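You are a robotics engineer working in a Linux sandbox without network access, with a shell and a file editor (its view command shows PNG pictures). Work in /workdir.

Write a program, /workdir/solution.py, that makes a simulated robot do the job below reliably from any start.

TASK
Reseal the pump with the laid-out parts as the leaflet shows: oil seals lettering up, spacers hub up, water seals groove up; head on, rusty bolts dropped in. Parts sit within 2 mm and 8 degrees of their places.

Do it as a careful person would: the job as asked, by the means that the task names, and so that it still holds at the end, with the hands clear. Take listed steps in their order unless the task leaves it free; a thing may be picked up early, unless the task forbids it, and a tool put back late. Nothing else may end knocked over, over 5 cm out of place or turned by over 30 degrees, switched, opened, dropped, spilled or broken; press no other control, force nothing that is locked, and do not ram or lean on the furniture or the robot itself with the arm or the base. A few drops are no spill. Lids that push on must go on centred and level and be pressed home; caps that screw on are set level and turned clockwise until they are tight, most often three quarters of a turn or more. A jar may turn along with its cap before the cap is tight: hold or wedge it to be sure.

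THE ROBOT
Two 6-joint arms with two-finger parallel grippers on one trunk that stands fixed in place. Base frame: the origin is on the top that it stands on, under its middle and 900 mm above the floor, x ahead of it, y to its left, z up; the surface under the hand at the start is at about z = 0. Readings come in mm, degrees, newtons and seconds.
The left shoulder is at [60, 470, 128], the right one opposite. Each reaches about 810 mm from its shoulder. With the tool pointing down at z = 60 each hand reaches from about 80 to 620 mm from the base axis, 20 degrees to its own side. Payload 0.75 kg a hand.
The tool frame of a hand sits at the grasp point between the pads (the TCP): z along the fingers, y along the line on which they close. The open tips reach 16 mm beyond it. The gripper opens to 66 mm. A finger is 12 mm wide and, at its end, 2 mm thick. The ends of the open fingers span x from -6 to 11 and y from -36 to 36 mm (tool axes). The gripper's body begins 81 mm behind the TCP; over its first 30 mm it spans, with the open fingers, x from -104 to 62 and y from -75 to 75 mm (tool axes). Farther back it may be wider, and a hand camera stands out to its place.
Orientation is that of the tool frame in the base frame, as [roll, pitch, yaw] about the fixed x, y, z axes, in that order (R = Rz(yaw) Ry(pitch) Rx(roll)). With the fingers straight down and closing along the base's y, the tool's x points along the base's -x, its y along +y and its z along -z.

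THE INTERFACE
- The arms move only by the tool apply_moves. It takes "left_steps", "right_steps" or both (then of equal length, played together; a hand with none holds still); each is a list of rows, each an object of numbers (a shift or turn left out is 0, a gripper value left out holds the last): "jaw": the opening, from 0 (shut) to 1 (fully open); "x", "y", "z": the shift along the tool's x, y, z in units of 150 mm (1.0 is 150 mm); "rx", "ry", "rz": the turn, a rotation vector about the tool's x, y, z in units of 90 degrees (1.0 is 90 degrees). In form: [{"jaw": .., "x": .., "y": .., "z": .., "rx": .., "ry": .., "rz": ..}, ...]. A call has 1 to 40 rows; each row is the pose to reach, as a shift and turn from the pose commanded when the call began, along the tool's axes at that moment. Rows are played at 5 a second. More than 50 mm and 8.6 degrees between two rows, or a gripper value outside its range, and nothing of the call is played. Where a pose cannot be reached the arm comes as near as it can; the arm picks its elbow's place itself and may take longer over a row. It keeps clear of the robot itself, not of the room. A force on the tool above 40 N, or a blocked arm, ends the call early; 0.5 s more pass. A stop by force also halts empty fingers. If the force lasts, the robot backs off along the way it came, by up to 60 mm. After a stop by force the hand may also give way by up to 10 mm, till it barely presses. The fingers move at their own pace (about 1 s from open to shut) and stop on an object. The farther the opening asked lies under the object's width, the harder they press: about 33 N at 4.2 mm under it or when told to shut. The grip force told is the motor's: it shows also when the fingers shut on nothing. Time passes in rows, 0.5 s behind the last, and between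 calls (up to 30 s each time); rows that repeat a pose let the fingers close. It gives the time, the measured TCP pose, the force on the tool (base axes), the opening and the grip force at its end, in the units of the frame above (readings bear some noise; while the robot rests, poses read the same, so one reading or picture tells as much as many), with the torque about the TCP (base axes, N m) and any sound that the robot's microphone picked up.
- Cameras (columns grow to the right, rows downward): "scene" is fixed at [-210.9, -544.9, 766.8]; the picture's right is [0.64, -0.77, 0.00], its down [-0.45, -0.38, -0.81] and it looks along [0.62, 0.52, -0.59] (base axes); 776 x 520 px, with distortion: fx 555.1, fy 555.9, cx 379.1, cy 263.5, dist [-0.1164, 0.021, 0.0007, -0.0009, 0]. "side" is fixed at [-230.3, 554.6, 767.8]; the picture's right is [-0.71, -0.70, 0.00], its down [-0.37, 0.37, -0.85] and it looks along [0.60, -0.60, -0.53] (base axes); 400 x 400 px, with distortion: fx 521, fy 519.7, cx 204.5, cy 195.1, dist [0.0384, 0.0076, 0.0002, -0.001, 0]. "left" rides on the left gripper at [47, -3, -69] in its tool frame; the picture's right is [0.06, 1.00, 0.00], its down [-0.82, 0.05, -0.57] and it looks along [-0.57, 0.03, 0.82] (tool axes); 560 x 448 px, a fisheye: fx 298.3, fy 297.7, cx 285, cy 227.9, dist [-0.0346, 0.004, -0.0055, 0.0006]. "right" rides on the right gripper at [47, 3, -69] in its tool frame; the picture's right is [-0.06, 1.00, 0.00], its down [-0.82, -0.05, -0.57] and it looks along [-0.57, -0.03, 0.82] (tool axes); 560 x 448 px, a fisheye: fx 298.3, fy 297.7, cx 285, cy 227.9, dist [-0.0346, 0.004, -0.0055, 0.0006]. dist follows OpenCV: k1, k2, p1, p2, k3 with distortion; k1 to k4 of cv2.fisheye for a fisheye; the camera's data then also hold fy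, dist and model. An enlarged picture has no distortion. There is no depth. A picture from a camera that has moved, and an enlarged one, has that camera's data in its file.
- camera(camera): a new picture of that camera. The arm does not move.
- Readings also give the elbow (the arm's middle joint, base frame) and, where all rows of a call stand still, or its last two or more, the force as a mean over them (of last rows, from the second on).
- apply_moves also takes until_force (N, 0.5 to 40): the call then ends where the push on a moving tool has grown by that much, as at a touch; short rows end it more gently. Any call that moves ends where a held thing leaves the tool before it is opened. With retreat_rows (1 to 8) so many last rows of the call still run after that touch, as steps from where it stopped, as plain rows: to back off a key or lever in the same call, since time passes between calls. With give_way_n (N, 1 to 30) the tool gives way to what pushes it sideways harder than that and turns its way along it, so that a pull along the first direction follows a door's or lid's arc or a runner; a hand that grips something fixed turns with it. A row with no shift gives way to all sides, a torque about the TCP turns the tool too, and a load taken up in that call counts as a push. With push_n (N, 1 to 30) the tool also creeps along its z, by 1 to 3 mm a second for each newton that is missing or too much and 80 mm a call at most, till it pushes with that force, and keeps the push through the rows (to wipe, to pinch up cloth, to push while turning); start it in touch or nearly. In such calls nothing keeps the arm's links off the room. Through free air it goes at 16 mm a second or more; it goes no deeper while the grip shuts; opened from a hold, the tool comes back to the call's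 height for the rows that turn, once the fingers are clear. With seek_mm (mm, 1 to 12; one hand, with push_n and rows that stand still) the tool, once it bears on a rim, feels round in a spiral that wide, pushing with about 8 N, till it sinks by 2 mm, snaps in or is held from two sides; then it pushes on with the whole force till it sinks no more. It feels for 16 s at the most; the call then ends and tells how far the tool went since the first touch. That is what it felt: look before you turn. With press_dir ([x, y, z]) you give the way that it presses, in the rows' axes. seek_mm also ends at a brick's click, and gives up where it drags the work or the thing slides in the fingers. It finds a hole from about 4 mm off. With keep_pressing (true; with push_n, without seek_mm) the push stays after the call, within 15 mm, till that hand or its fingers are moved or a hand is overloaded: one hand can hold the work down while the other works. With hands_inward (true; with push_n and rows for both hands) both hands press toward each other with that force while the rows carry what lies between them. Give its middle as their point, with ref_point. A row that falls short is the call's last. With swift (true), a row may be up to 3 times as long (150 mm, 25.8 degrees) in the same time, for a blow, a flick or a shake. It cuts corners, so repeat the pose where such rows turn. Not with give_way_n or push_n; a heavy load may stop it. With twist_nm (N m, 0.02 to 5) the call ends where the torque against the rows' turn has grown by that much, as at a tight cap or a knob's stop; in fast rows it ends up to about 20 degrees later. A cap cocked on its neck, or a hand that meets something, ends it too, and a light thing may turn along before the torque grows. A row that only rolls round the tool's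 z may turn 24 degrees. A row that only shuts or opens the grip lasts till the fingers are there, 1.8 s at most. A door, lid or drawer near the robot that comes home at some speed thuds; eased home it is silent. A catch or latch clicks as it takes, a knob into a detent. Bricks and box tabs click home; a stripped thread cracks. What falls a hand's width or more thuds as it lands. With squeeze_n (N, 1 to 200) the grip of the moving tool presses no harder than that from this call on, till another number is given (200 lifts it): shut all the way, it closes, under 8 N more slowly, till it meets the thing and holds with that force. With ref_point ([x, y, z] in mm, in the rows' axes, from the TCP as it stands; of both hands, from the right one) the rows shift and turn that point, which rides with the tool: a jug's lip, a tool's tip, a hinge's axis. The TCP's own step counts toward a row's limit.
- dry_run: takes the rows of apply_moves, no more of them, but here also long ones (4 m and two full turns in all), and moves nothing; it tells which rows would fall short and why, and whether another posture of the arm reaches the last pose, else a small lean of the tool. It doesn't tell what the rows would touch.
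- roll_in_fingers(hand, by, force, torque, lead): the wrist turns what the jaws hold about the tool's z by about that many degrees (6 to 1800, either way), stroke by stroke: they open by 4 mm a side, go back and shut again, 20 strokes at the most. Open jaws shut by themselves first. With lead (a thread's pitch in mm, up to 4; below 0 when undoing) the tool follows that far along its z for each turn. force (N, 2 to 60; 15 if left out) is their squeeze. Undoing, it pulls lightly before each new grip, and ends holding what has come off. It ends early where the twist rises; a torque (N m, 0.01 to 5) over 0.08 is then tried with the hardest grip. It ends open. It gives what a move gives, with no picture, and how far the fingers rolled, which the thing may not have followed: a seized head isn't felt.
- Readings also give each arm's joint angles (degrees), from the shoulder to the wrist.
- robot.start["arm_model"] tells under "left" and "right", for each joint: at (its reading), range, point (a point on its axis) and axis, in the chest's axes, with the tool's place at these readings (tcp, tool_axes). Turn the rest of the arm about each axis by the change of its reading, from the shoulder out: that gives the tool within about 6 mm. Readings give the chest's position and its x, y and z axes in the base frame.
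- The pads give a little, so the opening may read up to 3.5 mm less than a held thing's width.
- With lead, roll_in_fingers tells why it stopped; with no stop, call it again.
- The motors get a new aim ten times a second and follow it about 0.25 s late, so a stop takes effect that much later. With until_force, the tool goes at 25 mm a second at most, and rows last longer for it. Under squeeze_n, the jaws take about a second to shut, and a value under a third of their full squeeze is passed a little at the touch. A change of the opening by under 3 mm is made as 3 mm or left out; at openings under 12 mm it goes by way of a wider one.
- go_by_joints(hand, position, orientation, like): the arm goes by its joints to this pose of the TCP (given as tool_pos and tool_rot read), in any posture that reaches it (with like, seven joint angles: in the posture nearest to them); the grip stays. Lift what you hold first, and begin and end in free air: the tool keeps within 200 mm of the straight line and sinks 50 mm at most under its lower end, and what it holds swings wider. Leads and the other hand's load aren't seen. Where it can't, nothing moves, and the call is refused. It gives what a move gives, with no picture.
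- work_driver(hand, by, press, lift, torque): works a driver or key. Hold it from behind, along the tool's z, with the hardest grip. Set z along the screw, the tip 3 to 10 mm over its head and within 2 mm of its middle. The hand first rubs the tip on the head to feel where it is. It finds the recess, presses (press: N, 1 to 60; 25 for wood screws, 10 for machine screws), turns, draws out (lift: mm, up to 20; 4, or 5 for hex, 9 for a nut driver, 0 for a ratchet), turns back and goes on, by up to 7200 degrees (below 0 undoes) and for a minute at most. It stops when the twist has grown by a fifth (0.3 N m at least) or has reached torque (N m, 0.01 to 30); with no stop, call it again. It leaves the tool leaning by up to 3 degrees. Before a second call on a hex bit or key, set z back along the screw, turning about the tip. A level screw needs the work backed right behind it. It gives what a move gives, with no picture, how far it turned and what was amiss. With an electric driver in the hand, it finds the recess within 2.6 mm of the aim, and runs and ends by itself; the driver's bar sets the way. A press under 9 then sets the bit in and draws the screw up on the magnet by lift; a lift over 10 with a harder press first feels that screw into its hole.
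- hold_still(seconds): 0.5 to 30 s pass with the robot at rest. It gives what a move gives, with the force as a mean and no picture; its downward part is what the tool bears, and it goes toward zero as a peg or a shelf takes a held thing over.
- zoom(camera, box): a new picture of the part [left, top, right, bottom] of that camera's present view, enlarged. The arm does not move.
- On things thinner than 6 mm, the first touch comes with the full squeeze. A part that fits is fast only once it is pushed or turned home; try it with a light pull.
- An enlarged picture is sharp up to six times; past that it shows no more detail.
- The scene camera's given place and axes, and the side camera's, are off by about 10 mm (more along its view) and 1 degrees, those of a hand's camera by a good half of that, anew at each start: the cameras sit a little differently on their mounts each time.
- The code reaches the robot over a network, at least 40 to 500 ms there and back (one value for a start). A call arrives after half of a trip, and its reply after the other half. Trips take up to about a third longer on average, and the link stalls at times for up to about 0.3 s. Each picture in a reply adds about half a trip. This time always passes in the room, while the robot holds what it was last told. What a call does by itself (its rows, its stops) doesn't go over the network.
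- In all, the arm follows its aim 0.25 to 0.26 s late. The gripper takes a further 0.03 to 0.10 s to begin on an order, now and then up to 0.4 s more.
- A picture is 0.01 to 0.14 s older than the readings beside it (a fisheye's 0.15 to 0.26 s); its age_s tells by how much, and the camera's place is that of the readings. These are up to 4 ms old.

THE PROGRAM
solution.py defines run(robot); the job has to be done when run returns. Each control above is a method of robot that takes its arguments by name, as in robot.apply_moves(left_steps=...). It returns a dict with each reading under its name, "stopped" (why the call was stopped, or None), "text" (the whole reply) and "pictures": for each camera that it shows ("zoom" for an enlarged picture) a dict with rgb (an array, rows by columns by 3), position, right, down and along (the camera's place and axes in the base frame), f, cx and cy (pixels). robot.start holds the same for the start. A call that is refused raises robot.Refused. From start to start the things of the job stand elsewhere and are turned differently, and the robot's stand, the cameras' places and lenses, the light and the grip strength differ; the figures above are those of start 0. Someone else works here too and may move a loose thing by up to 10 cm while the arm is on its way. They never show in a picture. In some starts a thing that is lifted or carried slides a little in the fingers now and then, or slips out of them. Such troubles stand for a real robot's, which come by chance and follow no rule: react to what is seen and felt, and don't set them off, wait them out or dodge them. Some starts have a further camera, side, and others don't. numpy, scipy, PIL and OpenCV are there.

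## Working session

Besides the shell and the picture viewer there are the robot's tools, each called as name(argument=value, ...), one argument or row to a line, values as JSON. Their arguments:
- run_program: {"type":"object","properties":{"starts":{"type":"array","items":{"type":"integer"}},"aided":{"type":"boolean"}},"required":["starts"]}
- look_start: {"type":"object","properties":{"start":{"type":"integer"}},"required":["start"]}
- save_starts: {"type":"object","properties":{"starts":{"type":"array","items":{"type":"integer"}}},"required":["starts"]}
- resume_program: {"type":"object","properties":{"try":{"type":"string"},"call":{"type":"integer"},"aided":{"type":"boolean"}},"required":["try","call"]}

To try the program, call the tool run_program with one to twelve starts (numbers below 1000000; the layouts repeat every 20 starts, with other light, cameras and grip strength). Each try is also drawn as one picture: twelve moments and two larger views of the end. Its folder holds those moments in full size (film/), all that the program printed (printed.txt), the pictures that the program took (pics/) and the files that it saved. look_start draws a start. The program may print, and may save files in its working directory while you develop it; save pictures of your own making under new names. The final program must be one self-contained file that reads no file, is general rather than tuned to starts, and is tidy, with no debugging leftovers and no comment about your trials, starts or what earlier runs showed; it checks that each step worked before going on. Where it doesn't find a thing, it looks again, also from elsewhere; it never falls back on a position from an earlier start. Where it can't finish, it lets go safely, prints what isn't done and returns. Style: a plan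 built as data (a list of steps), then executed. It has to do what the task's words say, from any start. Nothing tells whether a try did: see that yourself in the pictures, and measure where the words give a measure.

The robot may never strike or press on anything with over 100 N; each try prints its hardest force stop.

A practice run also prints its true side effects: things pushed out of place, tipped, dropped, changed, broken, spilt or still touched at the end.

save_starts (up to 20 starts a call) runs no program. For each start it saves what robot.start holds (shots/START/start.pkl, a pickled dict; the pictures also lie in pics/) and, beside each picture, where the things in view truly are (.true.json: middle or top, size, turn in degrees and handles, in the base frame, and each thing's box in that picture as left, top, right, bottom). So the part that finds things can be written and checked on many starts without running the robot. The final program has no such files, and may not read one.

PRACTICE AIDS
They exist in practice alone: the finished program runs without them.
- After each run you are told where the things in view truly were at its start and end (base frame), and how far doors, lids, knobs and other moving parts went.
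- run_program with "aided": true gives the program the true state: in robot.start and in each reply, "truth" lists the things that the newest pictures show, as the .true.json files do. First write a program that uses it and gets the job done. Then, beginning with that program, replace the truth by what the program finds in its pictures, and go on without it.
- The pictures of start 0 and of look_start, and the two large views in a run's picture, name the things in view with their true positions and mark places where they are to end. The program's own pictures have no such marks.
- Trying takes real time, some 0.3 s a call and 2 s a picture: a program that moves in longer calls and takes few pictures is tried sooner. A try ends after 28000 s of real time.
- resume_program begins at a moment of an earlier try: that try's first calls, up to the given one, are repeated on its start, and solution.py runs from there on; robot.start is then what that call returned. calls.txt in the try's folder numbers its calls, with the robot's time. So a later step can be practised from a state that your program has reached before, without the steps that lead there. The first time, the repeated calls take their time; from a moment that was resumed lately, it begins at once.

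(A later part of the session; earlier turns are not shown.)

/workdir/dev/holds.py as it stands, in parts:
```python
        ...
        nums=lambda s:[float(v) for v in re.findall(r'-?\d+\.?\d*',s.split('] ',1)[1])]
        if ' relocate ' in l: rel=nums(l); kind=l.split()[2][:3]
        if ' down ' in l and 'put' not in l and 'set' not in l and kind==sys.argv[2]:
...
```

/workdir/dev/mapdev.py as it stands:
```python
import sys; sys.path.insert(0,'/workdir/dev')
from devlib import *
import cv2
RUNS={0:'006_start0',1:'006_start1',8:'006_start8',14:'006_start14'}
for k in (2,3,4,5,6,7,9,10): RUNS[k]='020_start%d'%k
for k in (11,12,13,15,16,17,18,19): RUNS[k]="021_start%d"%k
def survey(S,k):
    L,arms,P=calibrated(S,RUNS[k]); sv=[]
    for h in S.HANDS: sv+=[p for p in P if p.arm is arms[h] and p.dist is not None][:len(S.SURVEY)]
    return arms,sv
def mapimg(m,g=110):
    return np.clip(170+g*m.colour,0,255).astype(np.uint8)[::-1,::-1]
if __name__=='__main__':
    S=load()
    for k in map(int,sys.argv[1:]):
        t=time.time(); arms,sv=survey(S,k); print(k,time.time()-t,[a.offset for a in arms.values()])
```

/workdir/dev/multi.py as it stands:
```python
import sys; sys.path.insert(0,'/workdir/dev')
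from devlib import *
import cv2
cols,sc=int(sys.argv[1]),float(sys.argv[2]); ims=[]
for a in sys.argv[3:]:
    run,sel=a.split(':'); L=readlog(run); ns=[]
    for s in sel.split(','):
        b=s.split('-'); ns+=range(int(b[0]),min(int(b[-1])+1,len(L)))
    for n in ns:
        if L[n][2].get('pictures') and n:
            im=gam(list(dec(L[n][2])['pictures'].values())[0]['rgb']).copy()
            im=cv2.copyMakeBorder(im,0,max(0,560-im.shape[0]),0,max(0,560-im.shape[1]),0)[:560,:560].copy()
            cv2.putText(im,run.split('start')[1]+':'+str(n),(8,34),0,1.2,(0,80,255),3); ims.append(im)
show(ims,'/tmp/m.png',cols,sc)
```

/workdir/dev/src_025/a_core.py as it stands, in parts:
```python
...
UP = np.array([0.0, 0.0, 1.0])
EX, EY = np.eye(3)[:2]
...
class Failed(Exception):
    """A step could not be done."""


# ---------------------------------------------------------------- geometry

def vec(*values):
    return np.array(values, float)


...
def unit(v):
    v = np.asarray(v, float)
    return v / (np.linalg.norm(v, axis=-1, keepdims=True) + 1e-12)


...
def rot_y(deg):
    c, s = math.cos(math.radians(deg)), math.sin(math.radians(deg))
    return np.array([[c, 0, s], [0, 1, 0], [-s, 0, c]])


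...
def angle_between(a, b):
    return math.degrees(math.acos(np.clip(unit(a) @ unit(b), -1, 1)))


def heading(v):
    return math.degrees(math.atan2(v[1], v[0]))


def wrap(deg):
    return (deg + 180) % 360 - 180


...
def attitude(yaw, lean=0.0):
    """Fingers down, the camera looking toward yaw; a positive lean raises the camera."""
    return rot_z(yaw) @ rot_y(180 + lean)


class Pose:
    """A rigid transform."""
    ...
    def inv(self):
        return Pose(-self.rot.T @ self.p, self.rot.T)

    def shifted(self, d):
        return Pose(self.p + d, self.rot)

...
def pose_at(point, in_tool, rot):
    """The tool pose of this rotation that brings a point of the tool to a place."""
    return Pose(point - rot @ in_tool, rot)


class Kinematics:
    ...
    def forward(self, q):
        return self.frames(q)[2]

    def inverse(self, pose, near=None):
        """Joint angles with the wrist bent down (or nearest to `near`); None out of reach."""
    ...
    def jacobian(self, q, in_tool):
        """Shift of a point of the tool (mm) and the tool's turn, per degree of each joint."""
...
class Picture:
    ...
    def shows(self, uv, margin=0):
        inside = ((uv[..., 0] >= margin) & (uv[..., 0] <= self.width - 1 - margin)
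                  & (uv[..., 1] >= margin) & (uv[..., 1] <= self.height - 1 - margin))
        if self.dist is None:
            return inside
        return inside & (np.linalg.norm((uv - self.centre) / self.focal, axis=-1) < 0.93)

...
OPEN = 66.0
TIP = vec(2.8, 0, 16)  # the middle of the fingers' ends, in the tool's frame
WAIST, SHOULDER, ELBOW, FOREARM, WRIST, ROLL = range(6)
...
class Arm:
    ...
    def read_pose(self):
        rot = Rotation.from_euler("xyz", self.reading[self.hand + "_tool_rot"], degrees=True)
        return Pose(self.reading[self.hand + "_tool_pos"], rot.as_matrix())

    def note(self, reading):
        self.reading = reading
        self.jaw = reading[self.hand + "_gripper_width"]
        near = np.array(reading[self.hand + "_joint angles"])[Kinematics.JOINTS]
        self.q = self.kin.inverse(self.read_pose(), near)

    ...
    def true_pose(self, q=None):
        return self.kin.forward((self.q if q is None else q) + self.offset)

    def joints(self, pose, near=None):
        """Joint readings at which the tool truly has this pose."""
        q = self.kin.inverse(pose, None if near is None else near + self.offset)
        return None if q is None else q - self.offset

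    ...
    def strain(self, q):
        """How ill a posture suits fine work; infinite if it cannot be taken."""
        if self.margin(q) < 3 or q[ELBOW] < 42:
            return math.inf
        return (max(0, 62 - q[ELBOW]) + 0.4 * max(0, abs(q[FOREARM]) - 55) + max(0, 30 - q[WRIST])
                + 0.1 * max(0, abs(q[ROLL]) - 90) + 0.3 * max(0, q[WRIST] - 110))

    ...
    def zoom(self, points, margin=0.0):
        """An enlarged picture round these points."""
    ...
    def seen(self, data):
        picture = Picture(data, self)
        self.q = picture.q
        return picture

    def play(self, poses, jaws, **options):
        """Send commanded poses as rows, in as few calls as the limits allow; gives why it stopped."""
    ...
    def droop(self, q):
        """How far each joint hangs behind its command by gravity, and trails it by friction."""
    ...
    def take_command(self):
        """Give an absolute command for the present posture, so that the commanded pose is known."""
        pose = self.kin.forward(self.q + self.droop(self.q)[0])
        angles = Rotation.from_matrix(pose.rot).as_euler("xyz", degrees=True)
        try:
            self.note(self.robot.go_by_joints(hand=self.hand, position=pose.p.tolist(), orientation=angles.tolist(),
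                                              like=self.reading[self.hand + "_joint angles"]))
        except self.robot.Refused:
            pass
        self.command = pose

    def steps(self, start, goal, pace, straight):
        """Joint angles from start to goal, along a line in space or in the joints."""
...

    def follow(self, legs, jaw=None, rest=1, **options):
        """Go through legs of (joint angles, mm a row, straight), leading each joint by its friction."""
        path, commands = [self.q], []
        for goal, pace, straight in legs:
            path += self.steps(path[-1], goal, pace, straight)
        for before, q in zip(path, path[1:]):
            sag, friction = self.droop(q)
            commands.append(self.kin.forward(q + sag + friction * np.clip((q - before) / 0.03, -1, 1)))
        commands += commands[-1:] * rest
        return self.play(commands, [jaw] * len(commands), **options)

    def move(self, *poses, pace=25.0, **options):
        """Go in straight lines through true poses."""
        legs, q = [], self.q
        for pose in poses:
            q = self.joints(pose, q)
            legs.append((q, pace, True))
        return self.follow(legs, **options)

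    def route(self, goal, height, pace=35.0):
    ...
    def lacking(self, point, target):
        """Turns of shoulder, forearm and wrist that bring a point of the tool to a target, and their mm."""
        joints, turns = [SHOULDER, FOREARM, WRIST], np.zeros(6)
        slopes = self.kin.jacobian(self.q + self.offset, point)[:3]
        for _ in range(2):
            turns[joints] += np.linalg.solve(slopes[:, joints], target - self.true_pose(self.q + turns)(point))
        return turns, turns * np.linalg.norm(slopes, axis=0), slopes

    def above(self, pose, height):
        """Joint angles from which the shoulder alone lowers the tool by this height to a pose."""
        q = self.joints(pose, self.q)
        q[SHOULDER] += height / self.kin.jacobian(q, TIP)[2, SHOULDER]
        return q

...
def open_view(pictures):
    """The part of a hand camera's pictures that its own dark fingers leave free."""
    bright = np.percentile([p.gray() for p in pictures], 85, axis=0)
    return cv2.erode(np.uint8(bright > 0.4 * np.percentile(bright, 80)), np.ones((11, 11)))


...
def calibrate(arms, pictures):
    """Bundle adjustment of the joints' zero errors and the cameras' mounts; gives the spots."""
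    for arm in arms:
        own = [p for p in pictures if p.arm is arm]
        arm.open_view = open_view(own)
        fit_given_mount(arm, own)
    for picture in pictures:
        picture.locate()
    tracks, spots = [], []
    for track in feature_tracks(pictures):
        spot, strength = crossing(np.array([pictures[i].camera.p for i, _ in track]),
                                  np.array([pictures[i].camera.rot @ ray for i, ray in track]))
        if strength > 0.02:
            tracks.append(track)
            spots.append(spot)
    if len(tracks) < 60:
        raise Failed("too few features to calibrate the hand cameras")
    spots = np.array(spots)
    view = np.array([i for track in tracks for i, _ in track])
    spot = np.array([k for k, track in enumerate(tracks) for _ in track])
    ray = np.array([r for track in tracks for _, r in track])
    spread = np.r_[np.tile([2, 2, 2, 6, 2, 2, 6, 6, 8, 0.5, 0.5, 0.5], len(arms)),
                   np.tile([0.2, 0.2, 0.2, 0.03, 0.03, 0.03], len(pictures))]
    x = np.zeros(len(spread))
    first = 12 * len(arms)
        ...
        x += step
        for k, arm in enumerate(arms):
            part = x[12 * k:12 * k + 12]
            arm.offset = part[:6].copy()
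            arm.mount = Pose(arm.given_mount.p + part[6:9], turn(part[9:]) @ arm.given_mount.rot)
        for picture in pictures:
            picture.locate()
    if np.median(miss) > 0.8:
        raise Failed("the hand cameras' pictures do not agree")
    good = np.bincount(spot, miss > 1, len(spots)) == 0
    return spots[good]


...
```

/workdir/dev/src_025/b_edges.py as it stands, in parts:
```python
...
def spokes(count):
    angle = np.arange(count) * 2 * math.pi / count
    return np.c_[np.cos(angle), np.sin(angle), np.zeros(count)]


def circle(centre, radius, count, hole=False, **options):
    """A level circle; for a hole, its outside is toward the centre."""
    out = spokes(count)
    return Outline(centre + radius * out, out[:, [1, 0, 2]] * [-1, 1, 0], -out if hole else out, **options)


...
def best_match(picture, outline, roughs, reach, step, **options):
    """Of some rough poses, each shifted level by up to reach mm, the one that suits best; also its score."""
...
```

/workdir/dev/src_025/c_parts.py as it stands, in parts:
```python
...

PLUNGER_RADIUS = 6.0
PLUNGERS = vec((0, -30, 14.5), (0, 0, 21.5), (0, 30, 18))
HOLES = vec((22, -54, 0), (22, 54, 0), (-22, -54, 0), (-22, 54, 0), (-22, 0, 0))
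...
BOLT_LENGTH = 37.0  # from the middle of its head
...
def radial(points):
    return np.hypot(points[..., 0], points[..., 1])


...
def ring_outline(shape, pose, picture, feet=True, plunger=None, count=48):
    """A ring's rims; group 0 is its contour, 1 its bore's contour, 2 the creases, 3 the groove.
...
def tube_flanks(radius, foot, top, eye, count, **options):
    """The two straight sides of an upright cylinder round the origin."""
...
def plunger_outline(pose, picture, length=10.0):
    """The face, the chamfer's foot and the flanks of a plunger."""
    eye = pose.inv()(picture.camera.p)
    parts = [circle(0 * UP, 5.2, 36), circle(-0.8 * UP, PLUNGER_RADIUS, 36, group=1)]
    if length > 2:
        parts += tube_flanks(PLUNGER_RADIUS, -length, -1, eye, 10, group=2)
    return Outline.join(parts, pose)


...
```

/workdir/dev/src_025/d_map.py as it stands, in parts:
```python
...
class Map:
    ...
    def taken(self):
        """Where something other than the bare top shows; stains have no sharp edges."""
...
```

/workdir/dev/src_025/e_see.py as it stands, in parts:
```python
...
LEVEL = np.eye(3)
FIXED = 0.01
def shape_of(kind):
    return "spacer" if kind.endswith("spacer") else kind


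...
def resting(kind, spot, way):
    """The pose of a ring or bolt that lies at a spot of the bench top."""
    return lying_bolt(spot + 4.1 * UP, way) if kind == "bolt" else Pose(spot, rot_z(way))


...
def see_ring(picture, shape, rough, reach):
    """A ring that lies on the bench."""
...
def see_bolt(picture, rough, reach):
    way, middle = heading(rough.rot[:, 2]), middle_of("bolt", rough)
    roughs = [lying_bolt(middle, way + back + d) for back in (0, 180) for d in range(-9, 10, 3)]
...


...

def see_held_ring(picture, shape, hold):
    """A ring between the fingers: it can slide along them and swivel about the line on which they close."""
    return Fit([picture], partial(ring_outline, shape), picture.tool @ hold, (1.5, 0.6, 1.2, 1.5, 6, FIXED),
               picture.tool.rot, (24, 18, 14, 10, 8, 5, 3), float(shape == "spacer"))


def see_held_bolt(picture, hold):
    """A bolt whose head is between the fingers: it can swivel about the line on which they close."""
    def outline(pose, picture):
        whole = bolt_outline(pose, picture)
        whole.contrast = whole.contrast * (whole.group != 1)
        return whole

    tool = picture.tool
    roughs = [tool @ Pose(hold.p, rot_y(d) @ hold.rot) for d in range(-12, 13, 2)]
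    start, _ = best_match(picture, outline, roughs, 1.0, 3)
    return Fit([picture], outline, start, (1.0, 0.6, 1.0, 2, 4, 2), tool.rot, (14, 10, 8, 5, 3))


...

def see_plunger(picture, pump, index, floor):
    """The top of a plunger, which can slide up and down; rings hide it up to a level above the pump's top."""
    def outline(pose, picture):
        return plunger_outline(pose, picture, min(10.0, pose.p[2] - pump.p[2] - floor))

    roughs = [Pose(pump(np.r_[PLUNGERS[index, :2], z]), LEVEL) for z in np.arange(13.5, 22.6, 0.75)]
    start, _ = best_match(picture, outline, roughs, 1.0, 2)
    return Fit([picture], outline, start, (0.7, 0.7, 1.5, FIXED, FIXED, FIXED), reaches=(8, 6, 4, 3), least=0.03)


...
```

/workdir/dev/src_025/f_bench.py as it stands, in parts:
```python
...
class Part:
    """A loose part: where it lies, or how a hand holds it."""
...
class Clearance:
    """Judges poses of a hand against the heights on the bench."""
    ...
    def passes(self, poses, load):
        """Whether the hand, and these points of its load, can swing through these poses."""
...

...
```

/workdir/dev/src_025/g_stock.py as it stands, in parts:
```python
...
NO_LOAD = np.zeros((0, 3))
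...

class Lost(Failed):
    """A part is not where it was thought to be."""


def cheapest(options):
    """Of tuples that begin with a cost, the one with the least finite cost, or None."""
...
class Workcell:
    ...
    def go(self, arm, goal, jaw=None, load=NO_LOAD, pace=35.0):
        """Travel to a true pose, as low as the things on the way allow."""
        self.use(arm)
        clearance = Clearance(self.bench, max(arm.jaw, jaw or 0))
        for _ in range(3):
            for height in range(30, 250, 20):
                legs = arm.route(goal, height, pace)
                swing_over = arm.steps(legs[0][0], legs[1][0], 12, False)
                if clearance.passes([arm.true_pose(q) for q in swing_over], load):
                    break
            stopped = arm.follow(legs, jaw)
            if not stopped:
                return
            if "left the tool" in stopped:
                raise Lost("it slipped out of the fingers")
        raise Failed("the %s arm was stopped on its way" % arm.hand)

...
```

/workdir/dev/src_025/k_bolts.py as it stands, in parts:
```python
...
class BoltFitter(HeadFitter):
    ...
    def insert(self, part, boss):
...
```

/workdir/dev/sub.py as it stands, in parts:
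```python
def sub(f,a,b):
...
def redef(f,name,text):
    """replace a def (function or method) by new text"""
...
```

```bash
cd /workdir && cat dev/t_hop.py; cat dev/t_map.py; ls runs/*/ck_0.pkl; ls /tmp/*.pkl dev/*.pkl 2>/dev/null; cat runs/025_start8/out.txt | cut -c1-400 | tail -4; tail -5 runs/025_start1/printed.txt
```

```text
import sys; sys.path.insert(0,'/workdir/dev')
from mapdev import *
S=load(); S.note=lambda *a:None; S.OPT={}
from sol import *
def cell(k):
    f=f'/tmp/cell{k}.pkl'
    if not os.path.exists(f):
        arms,sv=survey(S,k); m=S.Map(sv)
        for a in arms.values(): a.robot=None
        pickle.dump((arms,m),open(f,'wb'))
    arms,m=pickle.load(open(f,'rb'))
    w=S.Mechanic.__new__(S.Mechanic); w.left,w.right=w.arms=[arms['left'],arms['right']]; w.parts=[]; w.level=0.; w.active=None
    mid,yaw,_=m.pump(); w.pump=Pose(mid+81*UP,rot_z(yaw)); w.parts=w.candidates(m,w.pump); w.bench=Bench(m,w.pump,w.parts); w.chart=m
    return w
if __name__=='__main__':
  ims=[]
  for k in (map(int,sys.argv[1:]) if sys.argv[1:] else range(20)):
    w=cell(k); m=w.chart; t=time.time()
    for p in w.parts:
        if p.kind in('seal','spacer') and not S.OPT.get('rings'): p.hold=1
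    head=w.parts[0]; im=np.ascontiguousarray(mapimg(m)); txt=''
    def px(p): return (int(m.dark.shape[1]-1-(p[1]-m.low[1])),int(m.dark.shape[0]-1-(p[0]-m.low[0])))
    for i in range(4):
        g=[]
        for back in (0,180):
            hp=Part('head',Pose(head.pose.p,rot_z(back)@head.pose.rot)); head.hold=1; g.append(w.carrying_grasp(hp)); head.hold=None
        if all(g): txt+=' carry %.1f'%max(shoulder_torque(w.left,(head.pose@g[0]).shifted(130*UP)),shoulder_torque(w.left,w.pump@g[0])); break
        try: grasp,rise,waist,twist=w.plan_hop(head)
        except Failed as e: txt+=' FAIL'; break
        q=w.left.joints(head.pose@grasp); st=head.pose@grasp
        for tt in np.linspace(0,1,20): cv2.circle(im,px((swung(w.left,st,rise,waist*tt,twist*tt)@grasp.inv()).p),2,(255,0,0),-1)
        head.pose=swung(w.left,st,0,waist,twist)@grasp.inv()
        cv2.polylines(im,[np.int32([px(p) for p in head.pose([(-29,-66,0),(29,-66,0),(29,66,0),(-29,66,0)])])],True,(255,0,0),2)
        txt+=' | q2 %.0f q3 %.0f tilt %.0f rise %d waist %d twist %d -> (%d,%d) r %d'%(q[1],q[2],angle_between(grasp.rot[:,2],-UP),rise,waist,twist,*head.pose.p[:2],radial(head.pose.p-w.left.kin.shoulder))
    print(k,txt,'%.1fs'%(time.time()-t),flush=True); cv2.putText(im,str(k),(10,40),0,1.4,(255,0,0),3); ims.append(im[:,80:720])
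  show(ims,'/tmp/m.png',5,0.5)
import sys; sys.path.insert(0,'/workdir/dev')
from mapdev import *
S=load()
for k in (map(int,sys.argv[1:]) if sys.argv[1:] else sorted(RUNS)):
    arms,sv=survey(S,k); t=time.time(); m=S.Map(sv); T=truth(k)
    def tag(p,key):
        c=[(S.norm(np.array(t['centre'][:2])-p[:2]),t) for t in T if key in t['name']]
        if not c: return '?'
        d,t=min(c,key=lambda x:x[0]); return '%.0f'%d if d<8 else 'X(%d,%d)'%tuple(p[:2])
    print('==',k,'head',m.head(),[(t['centre'],t['yaw']) for t in T if 'head' in t['name']],'pump',m.pump())
    print(' seals',' '.join('%.2f:%s'%(s,tag(p,'seal')) for p,s in m.seals()[:10]))
    print(' spac ',' '.join('%.2f:%s'%(s,tag(p,'spacer')) for p,s in m.spacers()[:6]))
    print(' bolts',' '.join('%.2f:%s'%(s,tag(p,'bolt')) for p,s,w in m.bolts()[:8]),'%.1fs'%(time.time()-t))
runs/022_start0/ck_0.pkl
runs/023_start12/ck_0.pkl
runs/023_start16/ck_0.pkl
runs/023_start17/ck_0.pkl
runs/024_start12/ck_0.pkl
runs/024_start16/ck_0.pkl
runs/024_start17/ck_0.pkl
runs/025_start0/ck_0.pkl
runs/025_start1/ck_0.pkl
runs/025_start10/ck_0.pkl
runs/025_start11/ck_0.pkl
runs/025_start14/ck_0.pkl
runs/025_start4/ck_0.pkl
runs/025_start8/ck_0.pkl
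/tmp/cell0.pkl
/tmp/cell1.pkl
/tmp/cell10.pkl
/tmp/cell11.pkl
/tmp/cell12.pkl
/tmp/cell13.pkl
/tmp/cell14.pkl
/tmp/cell15.pkl
/tmp/cell16.pkl
/tmp/cell17.pkl
/tmp/cell18.pkl
/tmp/cell19.pkl
/tmp/cell2.pkl
/tmp/cell3.pkl
/tmp/cell4.pkl
/tmp/cell5.pkl
/tmp/cell6.pkl
/tmp/cell7.pkl
/tmp/cell8.pkl
/tmp/cell9.pkl
/tmp/lags.pkl
/tmp/spacers.pkl
[63] inspect oil seal [ 401. -124.    0.] [ 401.56 -123.82   -2.68] 0.22 0.98
[63] stock [[head [512.5 108.5  24. ]] [water seal [ 347.55 -107.49    1.11]] [water seal [314.53 -45.43   2.84]] [water seal [267.57  51.93   4.59]] [oil seal [ 401.56 -123.81    0.32]] [oil seal [556.47   1.8    1.67]] [clean spacer [272. 123.   3.]] [clean spacer [404. 106.   3.]] [scuffed spacer [562. 191.   3.]] [bolt [331.  112.    4.1]] [bolt [496.   20.    4.1]] [bolt [276.   86.    4.1]] 
[63] CHECKPOINT 0
[63] fetch oil seal [556.43   1.82  -1.33] None None
    arm, way = self.left, self.upright_way(part, boss)
                          ~~~~~~~~~~~~~~~~^^^^^^^^^^^^
  File "/tmp/sol_69305771.py", line 1973, in upright_way
    raise Failed("the hand cannot hold a bolt over its hole")
sol.Failed: the hand cannot hold a bolt over its hole
```

```bash
cd /workdir && python dev/multi.py 3 0.8 025_start10:137 025_start11:86 025_start1:110 025_start0:64 025_start0:87 025_start0:109
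```

```text
(no output)
```

View /tmp/m.png

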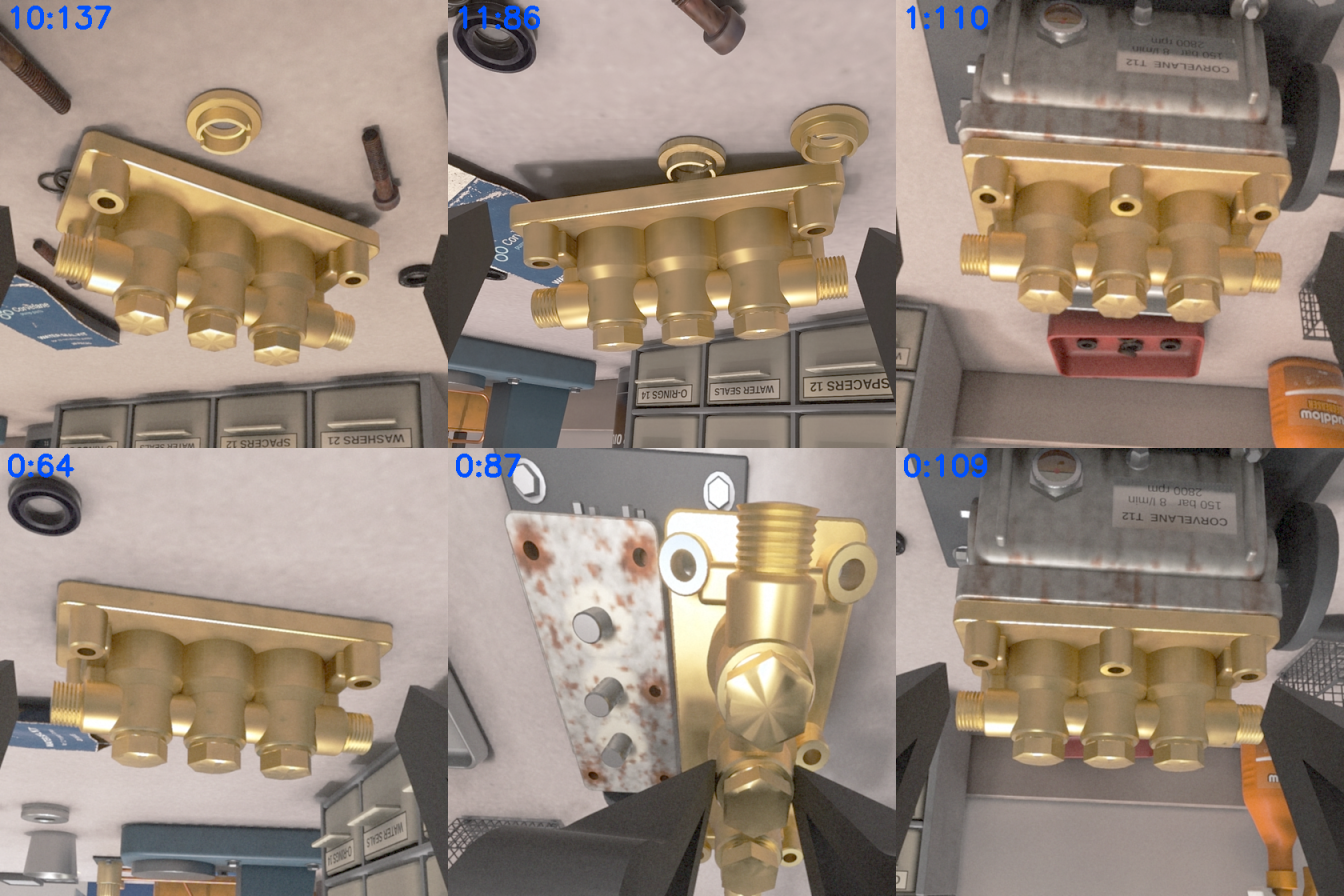

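```bash
cd /workdir && rm -rf dev/src_026 && cp -r dev/src dev/src_026 && cat > /tmp/ed1.py <<'E'
import sys; sys.path.insert(0,'/workdir/dev')
from sub import *
sub('a_core.py','''    """A step could not be done."""
''','''    """A step could not be done."""


class Lost(Failed):
    """A thing is not where it was thought to be; a new look round may help."""
''')
sub('g_stock.py','''class Lost(Failed):
    """A part is not where it was thought to be."""


''','')
sub('a_core.py','TIP = vec(2.8, 0, 16)','TIP = vec(2.8, 0.5, 16)')
sub('a_core.py','raise Failed("too few features','raise Lost("too few features')
sub('a_core.py','''raise Failed("the hand cameras' pictures''','''raise Lost("the hand cameras' pictures''')
sub('a_core.py','''        arm.open_view = open_view(own)
''','''        arm.open_view, arm.offset = open_view(own), np.zeros(6)
''')
sub('a_core.py','''        except self.robot.Refused:
            pass
''','''        except self.robot.Refused:
            pose = self.read_pose()
''')
redef('a_core.py','follow','''
    def follow(self, legs, jaw=None, rest=1, **options):
        """Go through legs of (joint angles, mm a row, straight).

        A joint that moves is led by its friction; one that stands keeps its command.
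        """
        path, commands = [self.q], []
        for goal, pace, straight in legs:
            path += self.steps(path[-1], goal, pace, straight)
        sag, friction = self.droop(self.q)
        lead = np.clip(self.kin.inverse(self.command, self.q) - self.q - sag, -friction - 0.3, friction + 0.3)
        for before, q in zip(path, path[1:]):
            sag, friction = self.droop(q)
            moving = np.clip((q - before) / 0.04, -1, 1)
            lead = friction * moving + (1 - np.abs(moving)) * lead
            commands.append(self.kin.forward(q + sag + lead))
        commands += commands[-1:] * rest
        return self.play(commands, [jaw] * len(commands), **options)
''')
redef('a_core.py','grip','''
    def grip(self, width, squeeze=200):
        self.play([self.command] * 2, [width] * 2, squeeze_n=squeeze)

    def relax(self):
        """Stay in place, and press on nothing."""
        self.play([self.kin.forward(self.q + self.droop(self.q)[0])] * 2, [None] * 2)
''')
redef('a_core.py','align','''
    def align(self, point, target, within, tries=6):
        """Aim the wrist so that the shoulder alone will lower a point of the tool onto a target.

        The joints stick and slip, so each try backs off by a degree and lands anew.
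        """
        extra = np.zeros(6)
        for _ in range(tries):
            turns, miss, slopes = self.lacking(point, target)
            if math.hypot(miss[FOREARM], miss[WRIST]) < within:
                break
            wanted = np.isin(np.arange(6), (FOREARM, WRIST)) & (np.abs(miss) > 0.6 * within)
            goal = self.q + wanted * turns
            back = wanted * np.where(slopes[2] > -0.3, 0.8, -0.8)
            self.follow([(goal + back, 25, False), (goal + wanted * extra, 2, False)])
            extra = np.clip(extra + 0.6 * wanted * (goal - self.q), -0.5, 0.5)
''')
redef('a_core.py','lower','''
    def lower(self, point, z, pace=3.0, urges=0, **options):
        """Bring a point of the tool to a level by the shoulder alone, urging it on where it stays higher."""
        def shoulder_turn():
            miss = z - self.true_pose()(point)[2]
            return np.eye(6)[SHOULDER] * miss / self.kin.jacobian(self.q, point)[2, SHOULDER]

        self.follow([(self.q + shoulder_turn(), pace, False)], **options)
        for _ in range(urges):
            if self.true_pose()(point)[2] > z + 0.6:
                aim = self.kin.forward(self.kin.inverse(self.command, self.q) + 0.8 * shoulder_turn())
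                self.play([aim] * 2, [None] * 2)

    def rise(self, height, pace=8.0, **options):
        return self.move(self.true_pose().shifted(height * UP), pace=pace, **options)
''')
sub('g_stock.py','''            stopped = arm.follow(legs, jaw)
            if not stopped:
                return
            if "left the tool" in stopped:
                raise Lost("it slipped out of the fingers")
''','''            if not arm.follow(legs, jaw):
                return
''')
sub('c_parts.py','''    parts = [circle(0 * UP, 5.2, 36), circle(-0.8 * UP, PLUNGER_RADIUS, 36, group=1)]
    if length > 2:
        parts += tube_flanks(PLUNGER_RADIUS, -length, -1, eye, 10, group=2)''','''    parts = [circle(0 * UP, 5.16, 36), circle(-0.8 * UP, PLUNGER_RADIUS, 36, group=1)]
    if length > 2:
        parts += tube_flanks(PLUNGER_RADIUS, -length, -1, eye, 10, group=2)''')
sub('c_parts.py','PLUNGER_RADIUS = 6.0\n','PLUNGER_RADIUS = 5.95\nPLUNGER_STOP = 14.0  # the height of a plunger that is pushed in\n')
redef('e_see.py','see_held_ring','''
def see_held_ring(picture, shape, hold):
    """A ring between the fingers: it can slide along them and swivel about the line on which they close."""
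    tool, yellow = picture.tool, float(shape == "spacer")
    squash = max(0.0, 1 - (picture.jaw + 0.3) / 21) if shape == "water seal" else 0.0

    def outline(pose, picture):
        whole = ring_outline(shape, pose, picture)
        whole.points = whole.points - squash * np.outer((whole.points - pose.p) @ tool.rot[:, 1], tool.rot[:, 1])
        return whole

    roughs = [tool @ Pose(hold.p + z * UP, rot_y(tilt) @ hold.rot) for z in (-2, 0, 2) for tilt in (-12, 0, 12)]
    slid = tool.inv() @ best_match(picture, outline, roughs, 2.5, 3, yellow=yellow)[0]
    slid.p[1] = hold.p[1]
    fits = [Fit([picture], outline, tool @ start, (1.5, 0.5, 1.2, 1.5, 6, FIXED), tool.rot, reaches, yellow)
            for start, reaches in ((hold, (24, 18, 14, 10, 8, 5, 3)), (slid, (12, 10, 8, 5, 3)))]
    return fits[int(fits[1].share > fits[0].share + 0.03)]
''')
redef('e_see.py','see_plunger','''
def see_plunger(picture, top, floor, slides):
    """The top of a plunger that may have slid by any of these heights; rings hide it up to a floor."""
    def outline(pose, picture):
        return plunger_outline(pose, picture, min(10.0, pose.p[2] - floor))

    start, _ = best_match(picture, outline, [Pose(top + z * UP, LEVEL) for z in slides], 1.0, 2)
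    return Fit([picture], outline, start, (0.7, 0.7, 0.2 * np.ptp(slides) + 0.1, FIXED, FIXED, FIXED),
               reaches=(8, 6, 4, 3), least=0.03)
''')
E
python /tmp/ed1.py
cat > dev/src/h_handle.py <<'E'
# ---------------------------------------------------------------- picking up and putting down

# For each shape: the width at which it is held, the fingertips' level on it, and the squeeze.
# A water seal is too soft for a squeeze: the fingers are set a little under its width.
GRIPS = {"oil seal": (20.0, 0.2, 12), "spacer": (18.5, 4.5, 15), "water seal": (21.0, 0.2, None),
         "bolt": (10.0, 0.0, 25)}
FITTING_LEANS = {"ring": range(-10, 6, 5), "bolt": (-45, -40, -35)}
CARRYING_LEANS = range(-45, 11, 5)
HELD, WELL_SEEN = 0.3, 0.5  # shares of a held part's outline


def grasp_pose(part, yaw, lean):
    """The tool's pose for taking a part, with the lower corner of the fingertips at their level."""
    rot, sine = attitude(yaw, lean), math.sin(math.radians(lean))
    if part.kind == "bolt":
        return pose_at(part.pose.p, TIP + (-3 * sine, 0, -5.4 + 3.3 * abs(sine)), rot)
    shift = 4.8 * np.clip(-sine / 0.57, -1, 1)
    level = GRIPS[shape_of(part.kind)][1] + (6 - abs(shift)) * abs(sine)
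    return pose_at(part.pose.p + level * UP, TIP + shift * EX, rot)


def load_points(part):
    """The lowest points of a held part, in the tool's frame."""
    return part.hold(np.outer((0, -BOLT_LENGTH), UP) if part.kind == "bolt" else 13 * spokes(4))


def suits_fitting(part):
    """Whether a part points the right way in the fingers."""
    x, y, z = -part.hold.rot[:, 2]
    if part.kind == "bolt":
        return x < 0 and 0.45 < z < 0.85 and abs(y) < 0.2
    return abs(x) < 0.3 and abs(y) < 0.1


class Handler(Workcell):
    """Takes rings and bolts from the bench and moves them on it."""

    def best_grasp(self, part, arms, leans):
        """Cost, arm, yaw and lean of the best way to take a part; None if there is none."""
        clearance = Clearance(self.bench, GRIPS[shape_of(part.kind)][0] + 9, part)
        yaws = range(-180, 180, 10)
        if part.kind == "bolt":
            yaws = [heading(-part.pose.rot[:, 2]) + back for back in (0, 180)[:1 + (leans is CARRYING_LEANS)]]
        options = []
        for arm, yaw, lean in product(arms, yaws, leans):
            pose = grasp_pose(part, yaw, lean)
            cost = arm.strain(arm.joints(pose)) + 0.15 * abs(lean) * (part.kind != "bolt")
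            options.append((cost, pose, arm, yaw, lean))
        best = cheapest(options, lambda option: clearance.cost(option[1]))
        return best and (best[0],) + best[2:]

    def relocate(self, part, picture):
        """Find a part on the bench anew in a close picture."""
        shape = shape_of(part.kind)
        fit = see_bolt(picture, part.pose, 6) if shape == "bolt" else see_ring(picture, shape, part.pose, 6)
        note("relocate", part.kind, fit.pose.p, fit.pose.p - part.pose.p, angle_between(fit.pose.rot[:, 2], UP), fit.share)
        if fit.share < 0.45:
            raise Lost("the %s is not where it lay" % part.kind)
        part.pose = fit.pose

    def hover(self, part, arm, yaw, lean):
        """Look at a part from just behind the pose in which it is taken."""
        goal = grasp_pose(part, yaw, lean)
        back = goal.rot @ unit(arm.mount.p - TIP)
        self.go(arm, goal.shifted(min(22 / back[2], 36) * back), GRIPS[shape_of(part.kind)][0] + 16)
        self.relocate(part, arm.zoom(part.middle, 30 if part.kind == "bolt" else 21))

    def pick(self, part, arm, yaw, lean):
        """Take a part from the bench; gives how well it is seen in the fingers."""
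        if part.kind == "bolt":
            yaw += wrap(2 * (heading(part.pose.rot[:, 2]) - yaw)) / 2
        goal = grasp_pose(part, yaw, lean)
        arm.follow([(arm.above(goal, 11), 12, True)], GRIPS[shape_of(part.kind)][0] + 9)
        arm.align(TIP, goal(TIP), 1.0)
        arm.lower(TIP, goal(TIP)[2], urges=1)
        note("down", arm.true_pose()(TIP) - goal(TIP), yaw, lean)
        return self.take(part, arm)

    def take(self, part, arm):
        """Close the fingers on a part that is between them and lift it; gives how well it is seen there."""
        width, _, squeeze = GRIPS[shape_of(part.kind)]
        if squeeze:
            arm.grip(0, squeeze)
        else:
            for under in (1.3, 1.8, 2.4):
                arm.grip(width - under)
                if arm.jaw < width - 0.5:
                    break
                arm.grip(width + 4)
        taken_at = arm.true_pose()
        part.hold = taken_at.inv() @ part.pose
        part.hold.p[1] = TIP[1]
        arm.move(taken_at.shifted(5 * UP), taken_at.shifted(20 * UP), pace=5)
        share = self.measure_hold(part, arm, arm.zoom(arm.true_pose()(load_points(part)), 9))
        if share < HELD:
            arm.move(taken_at.shifted(6 * UP), pace=5)
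            self.release(part, arm)
        return share

    def is_gripped(self, part, arm):
        return arm.jaw > GRIPS[shape_of(part.kind)][0] - 4.5

    def measure_hold(self, part, arm, picture):
        """Measure how a part sits in the fingers; gives how well it is seen."""
        shape = shape_of(part.kind)
        fit = see_held_bolt(picture, part.hold) if shape == "bolt" else see_held_ring(picture, shape, part.hold)
        hold, share = picture.tool.inv() @ fit.pose, fit.share * self.is_gripped(part, arm)
        note("hold", part.kind, hold.p, hold.p - part.hold.p, angle_between(hold.rot[:, 2], part.hold.rot[:, 2]), fit.share, "jaw", arm.jaw)
        if share >= HELD:
            part.hold = hold
        return share

    def release(self, part, arm, rise=20.0):
        arm.grip(max(arm.jaw, GRIPS[shape_of(part.kind)][0]) + 7)
        part.hold = None
        arm.rise(rise, 6)

    def free_spot(self, part, arm):
        """The pose on the bench to which an arm can bring the part it holds and where the left hand takes it well."""
        room, clearance = self.bench.room(), Clearance(self.bench, GRIPS[shape_of(part.kind)][0] + 9)
        bolt, here, unhold = part.kind == "bolt", arm.true_pose().p, part.hold.inv()

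        def ease(option):
            laid = option[1]
            way = heading(-laid.pose.rot[:, 2]) if bolt else heading(laid.pose.p - self.left.kin.shoulder)
            pose, again = laid.pose @ unhold, grasp_pose(laid, way, -40 * bolt)
            cost = 0.5 * (arm.strain(arm.joints(pose)) + self.left.strain(self.left.joints(again)))
            return cost if cost == math.inf else cost + clearance.cost(pose) + clearance.cost(again)

        options = []
        for x, y in product(range(130, 500, 12), range(-60, 440, 12)):
            spot = vec(x, y, self.level)
            for way in range(0, 360, 30) if self.bench.under(room, spot) > 20 else ():
                laid = Part(part.kind, resting(part.kind, spot, way))
                gap = self.bench.under(room, laid.pose(np.outer((0, -17, -34) if bolt else (0,), UP))).min()
                if gap > 20:
                    options.append((max(0, 38 - gap) + 0.03 * radial(spot - here), laid))
        best = cheapest(options, ease)
        if best is None:
            raise Failed("there is no free spot for the %s" % part.kind)
        return best[1].pose

    def put_down(self, part, arm):
        laid = self.free_spot(part, arm)
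        goal = laid @ part.hold.inv()
        self.go(arm, goal.shifted(12 * UP), load=load_points(part))
        arm.lower(TIP, goal(TIP)[2] - 1.5)
        part.pose = Pose(np.r_[arm.true_pose()(part.hold.p)[:2], laid.p[2]], laid.rot)
        note("put down", part.pose.p, (goal(TIP) - arm.true_pose()(TIP)))
        self.release(part, arm)

    def choose_grasp(self, part, moves):
        """The arm, yaw and lean for fitting a part, or else for moving it to a better spot."""
        direct = self.best_grasp(part, [self.left], FITTING_LEANS["bolt" if part.kind == "bolt" else "ring"])
        if direct and direct[0] < 15 + 10 * moves:
            return direct[1:]
        carry = self.best_grasp(part, self.arms, CARRYING_LEANS)
        if carry is None:
            raise Failed("no hand can take the %s" % part.kind)
        return (direct if direct and direct[0] < carry[0] + 15 else carry)[1:]

    def fetch(self, part):
        """Get a part into the left hand, held as it has to be for fitting."""
        for moves in range(6):
            grasp, axis = self.choose_grasp(part, moves), part.pose.rot[:, 2]
            self.hover(part, *grasp)
            if axis @ part.pose.rot[:, 2] < 0:  # a bolt lies the other way round
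                grasp = self.choose_grasp(part, moves)
                self.hover(part, *grasp)
            arm, share = grasp[0], self.pick(part, *grasp)
            if share > WELL_SEEN and arm is self.left and suits_fitting(part):
                return
            if share >= HELD:
                self.put_down(part, arm)
        raise Lost("the %s could not be gripped well" % part.kind)
E
cat > /tmp/ed2.py <<'E'
import sys; sys.path.insert(0,'/workdir/dev')
from sub import *
redef('g_stock.py','cheapest','''
def cheapest(options, surcharge=lambda option: 0.0):
    """Of tuples that begin with a cost, the cheapest with its surcharge added; None if all are infinite."""
    best = (math.inf,)
    for option in sorted(options, key=lambda option: option[0]):
        if option[0] >= best[0]:
            break
        cost = option[0] + surcharge(option)
        if cost < best[0]:
            best = (cost,) + option[1:]
    return best if best[0] < math.inf else None
''')
redef('g_stock.py','view','''
    def view(self, point, distance, arms=None, yaws=range(-180, 180, 15), slant=18.0):
        """Bring a hand camera to look at a point from about this slant; gives the arm."""
        def blocked(option):
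            _, arm, pose = option
            return 0.0 if clearance.passes([pose], NO_LOAD) and clearance.shows(pose(arm.mount.p), point) else math.inf

        clearance, options = Clearance(self.bench, OPEN), []
        for arm, yaw, lean, aim in product(arms or self.arms, yaws, range(-40, 21, 10), (TIP, TIP + 22 * EX)):
            sight = unit(aim - arm.mount.p)
            pose = pose_at(point, arm.mount.p + distance * sight, attitude(yaw, lean))
            q = arm.joints(pose)
            if q is not None:
                cost = arm.strain(q) + 0.6 * abs(angle_between(pose.rot @ sight, -UP) - slant)
                options.append((cost + 0.03 * np.abs(q - arm.q).max() + 8 * (arm is not self.active), arm, pose))
        best = cheapest(options, blocked)
        if best is None:
            if distance > 260:
                raise Failed("no hand can get a view of %s" % np.round(point))
            return self.view(point, distance + 30, arms, yaws, slant)
        self.go(best[1], best[2], OPEN)
        return best[1]
''')
E
python /tmp/ed2.py
```

```text
(no output)
```

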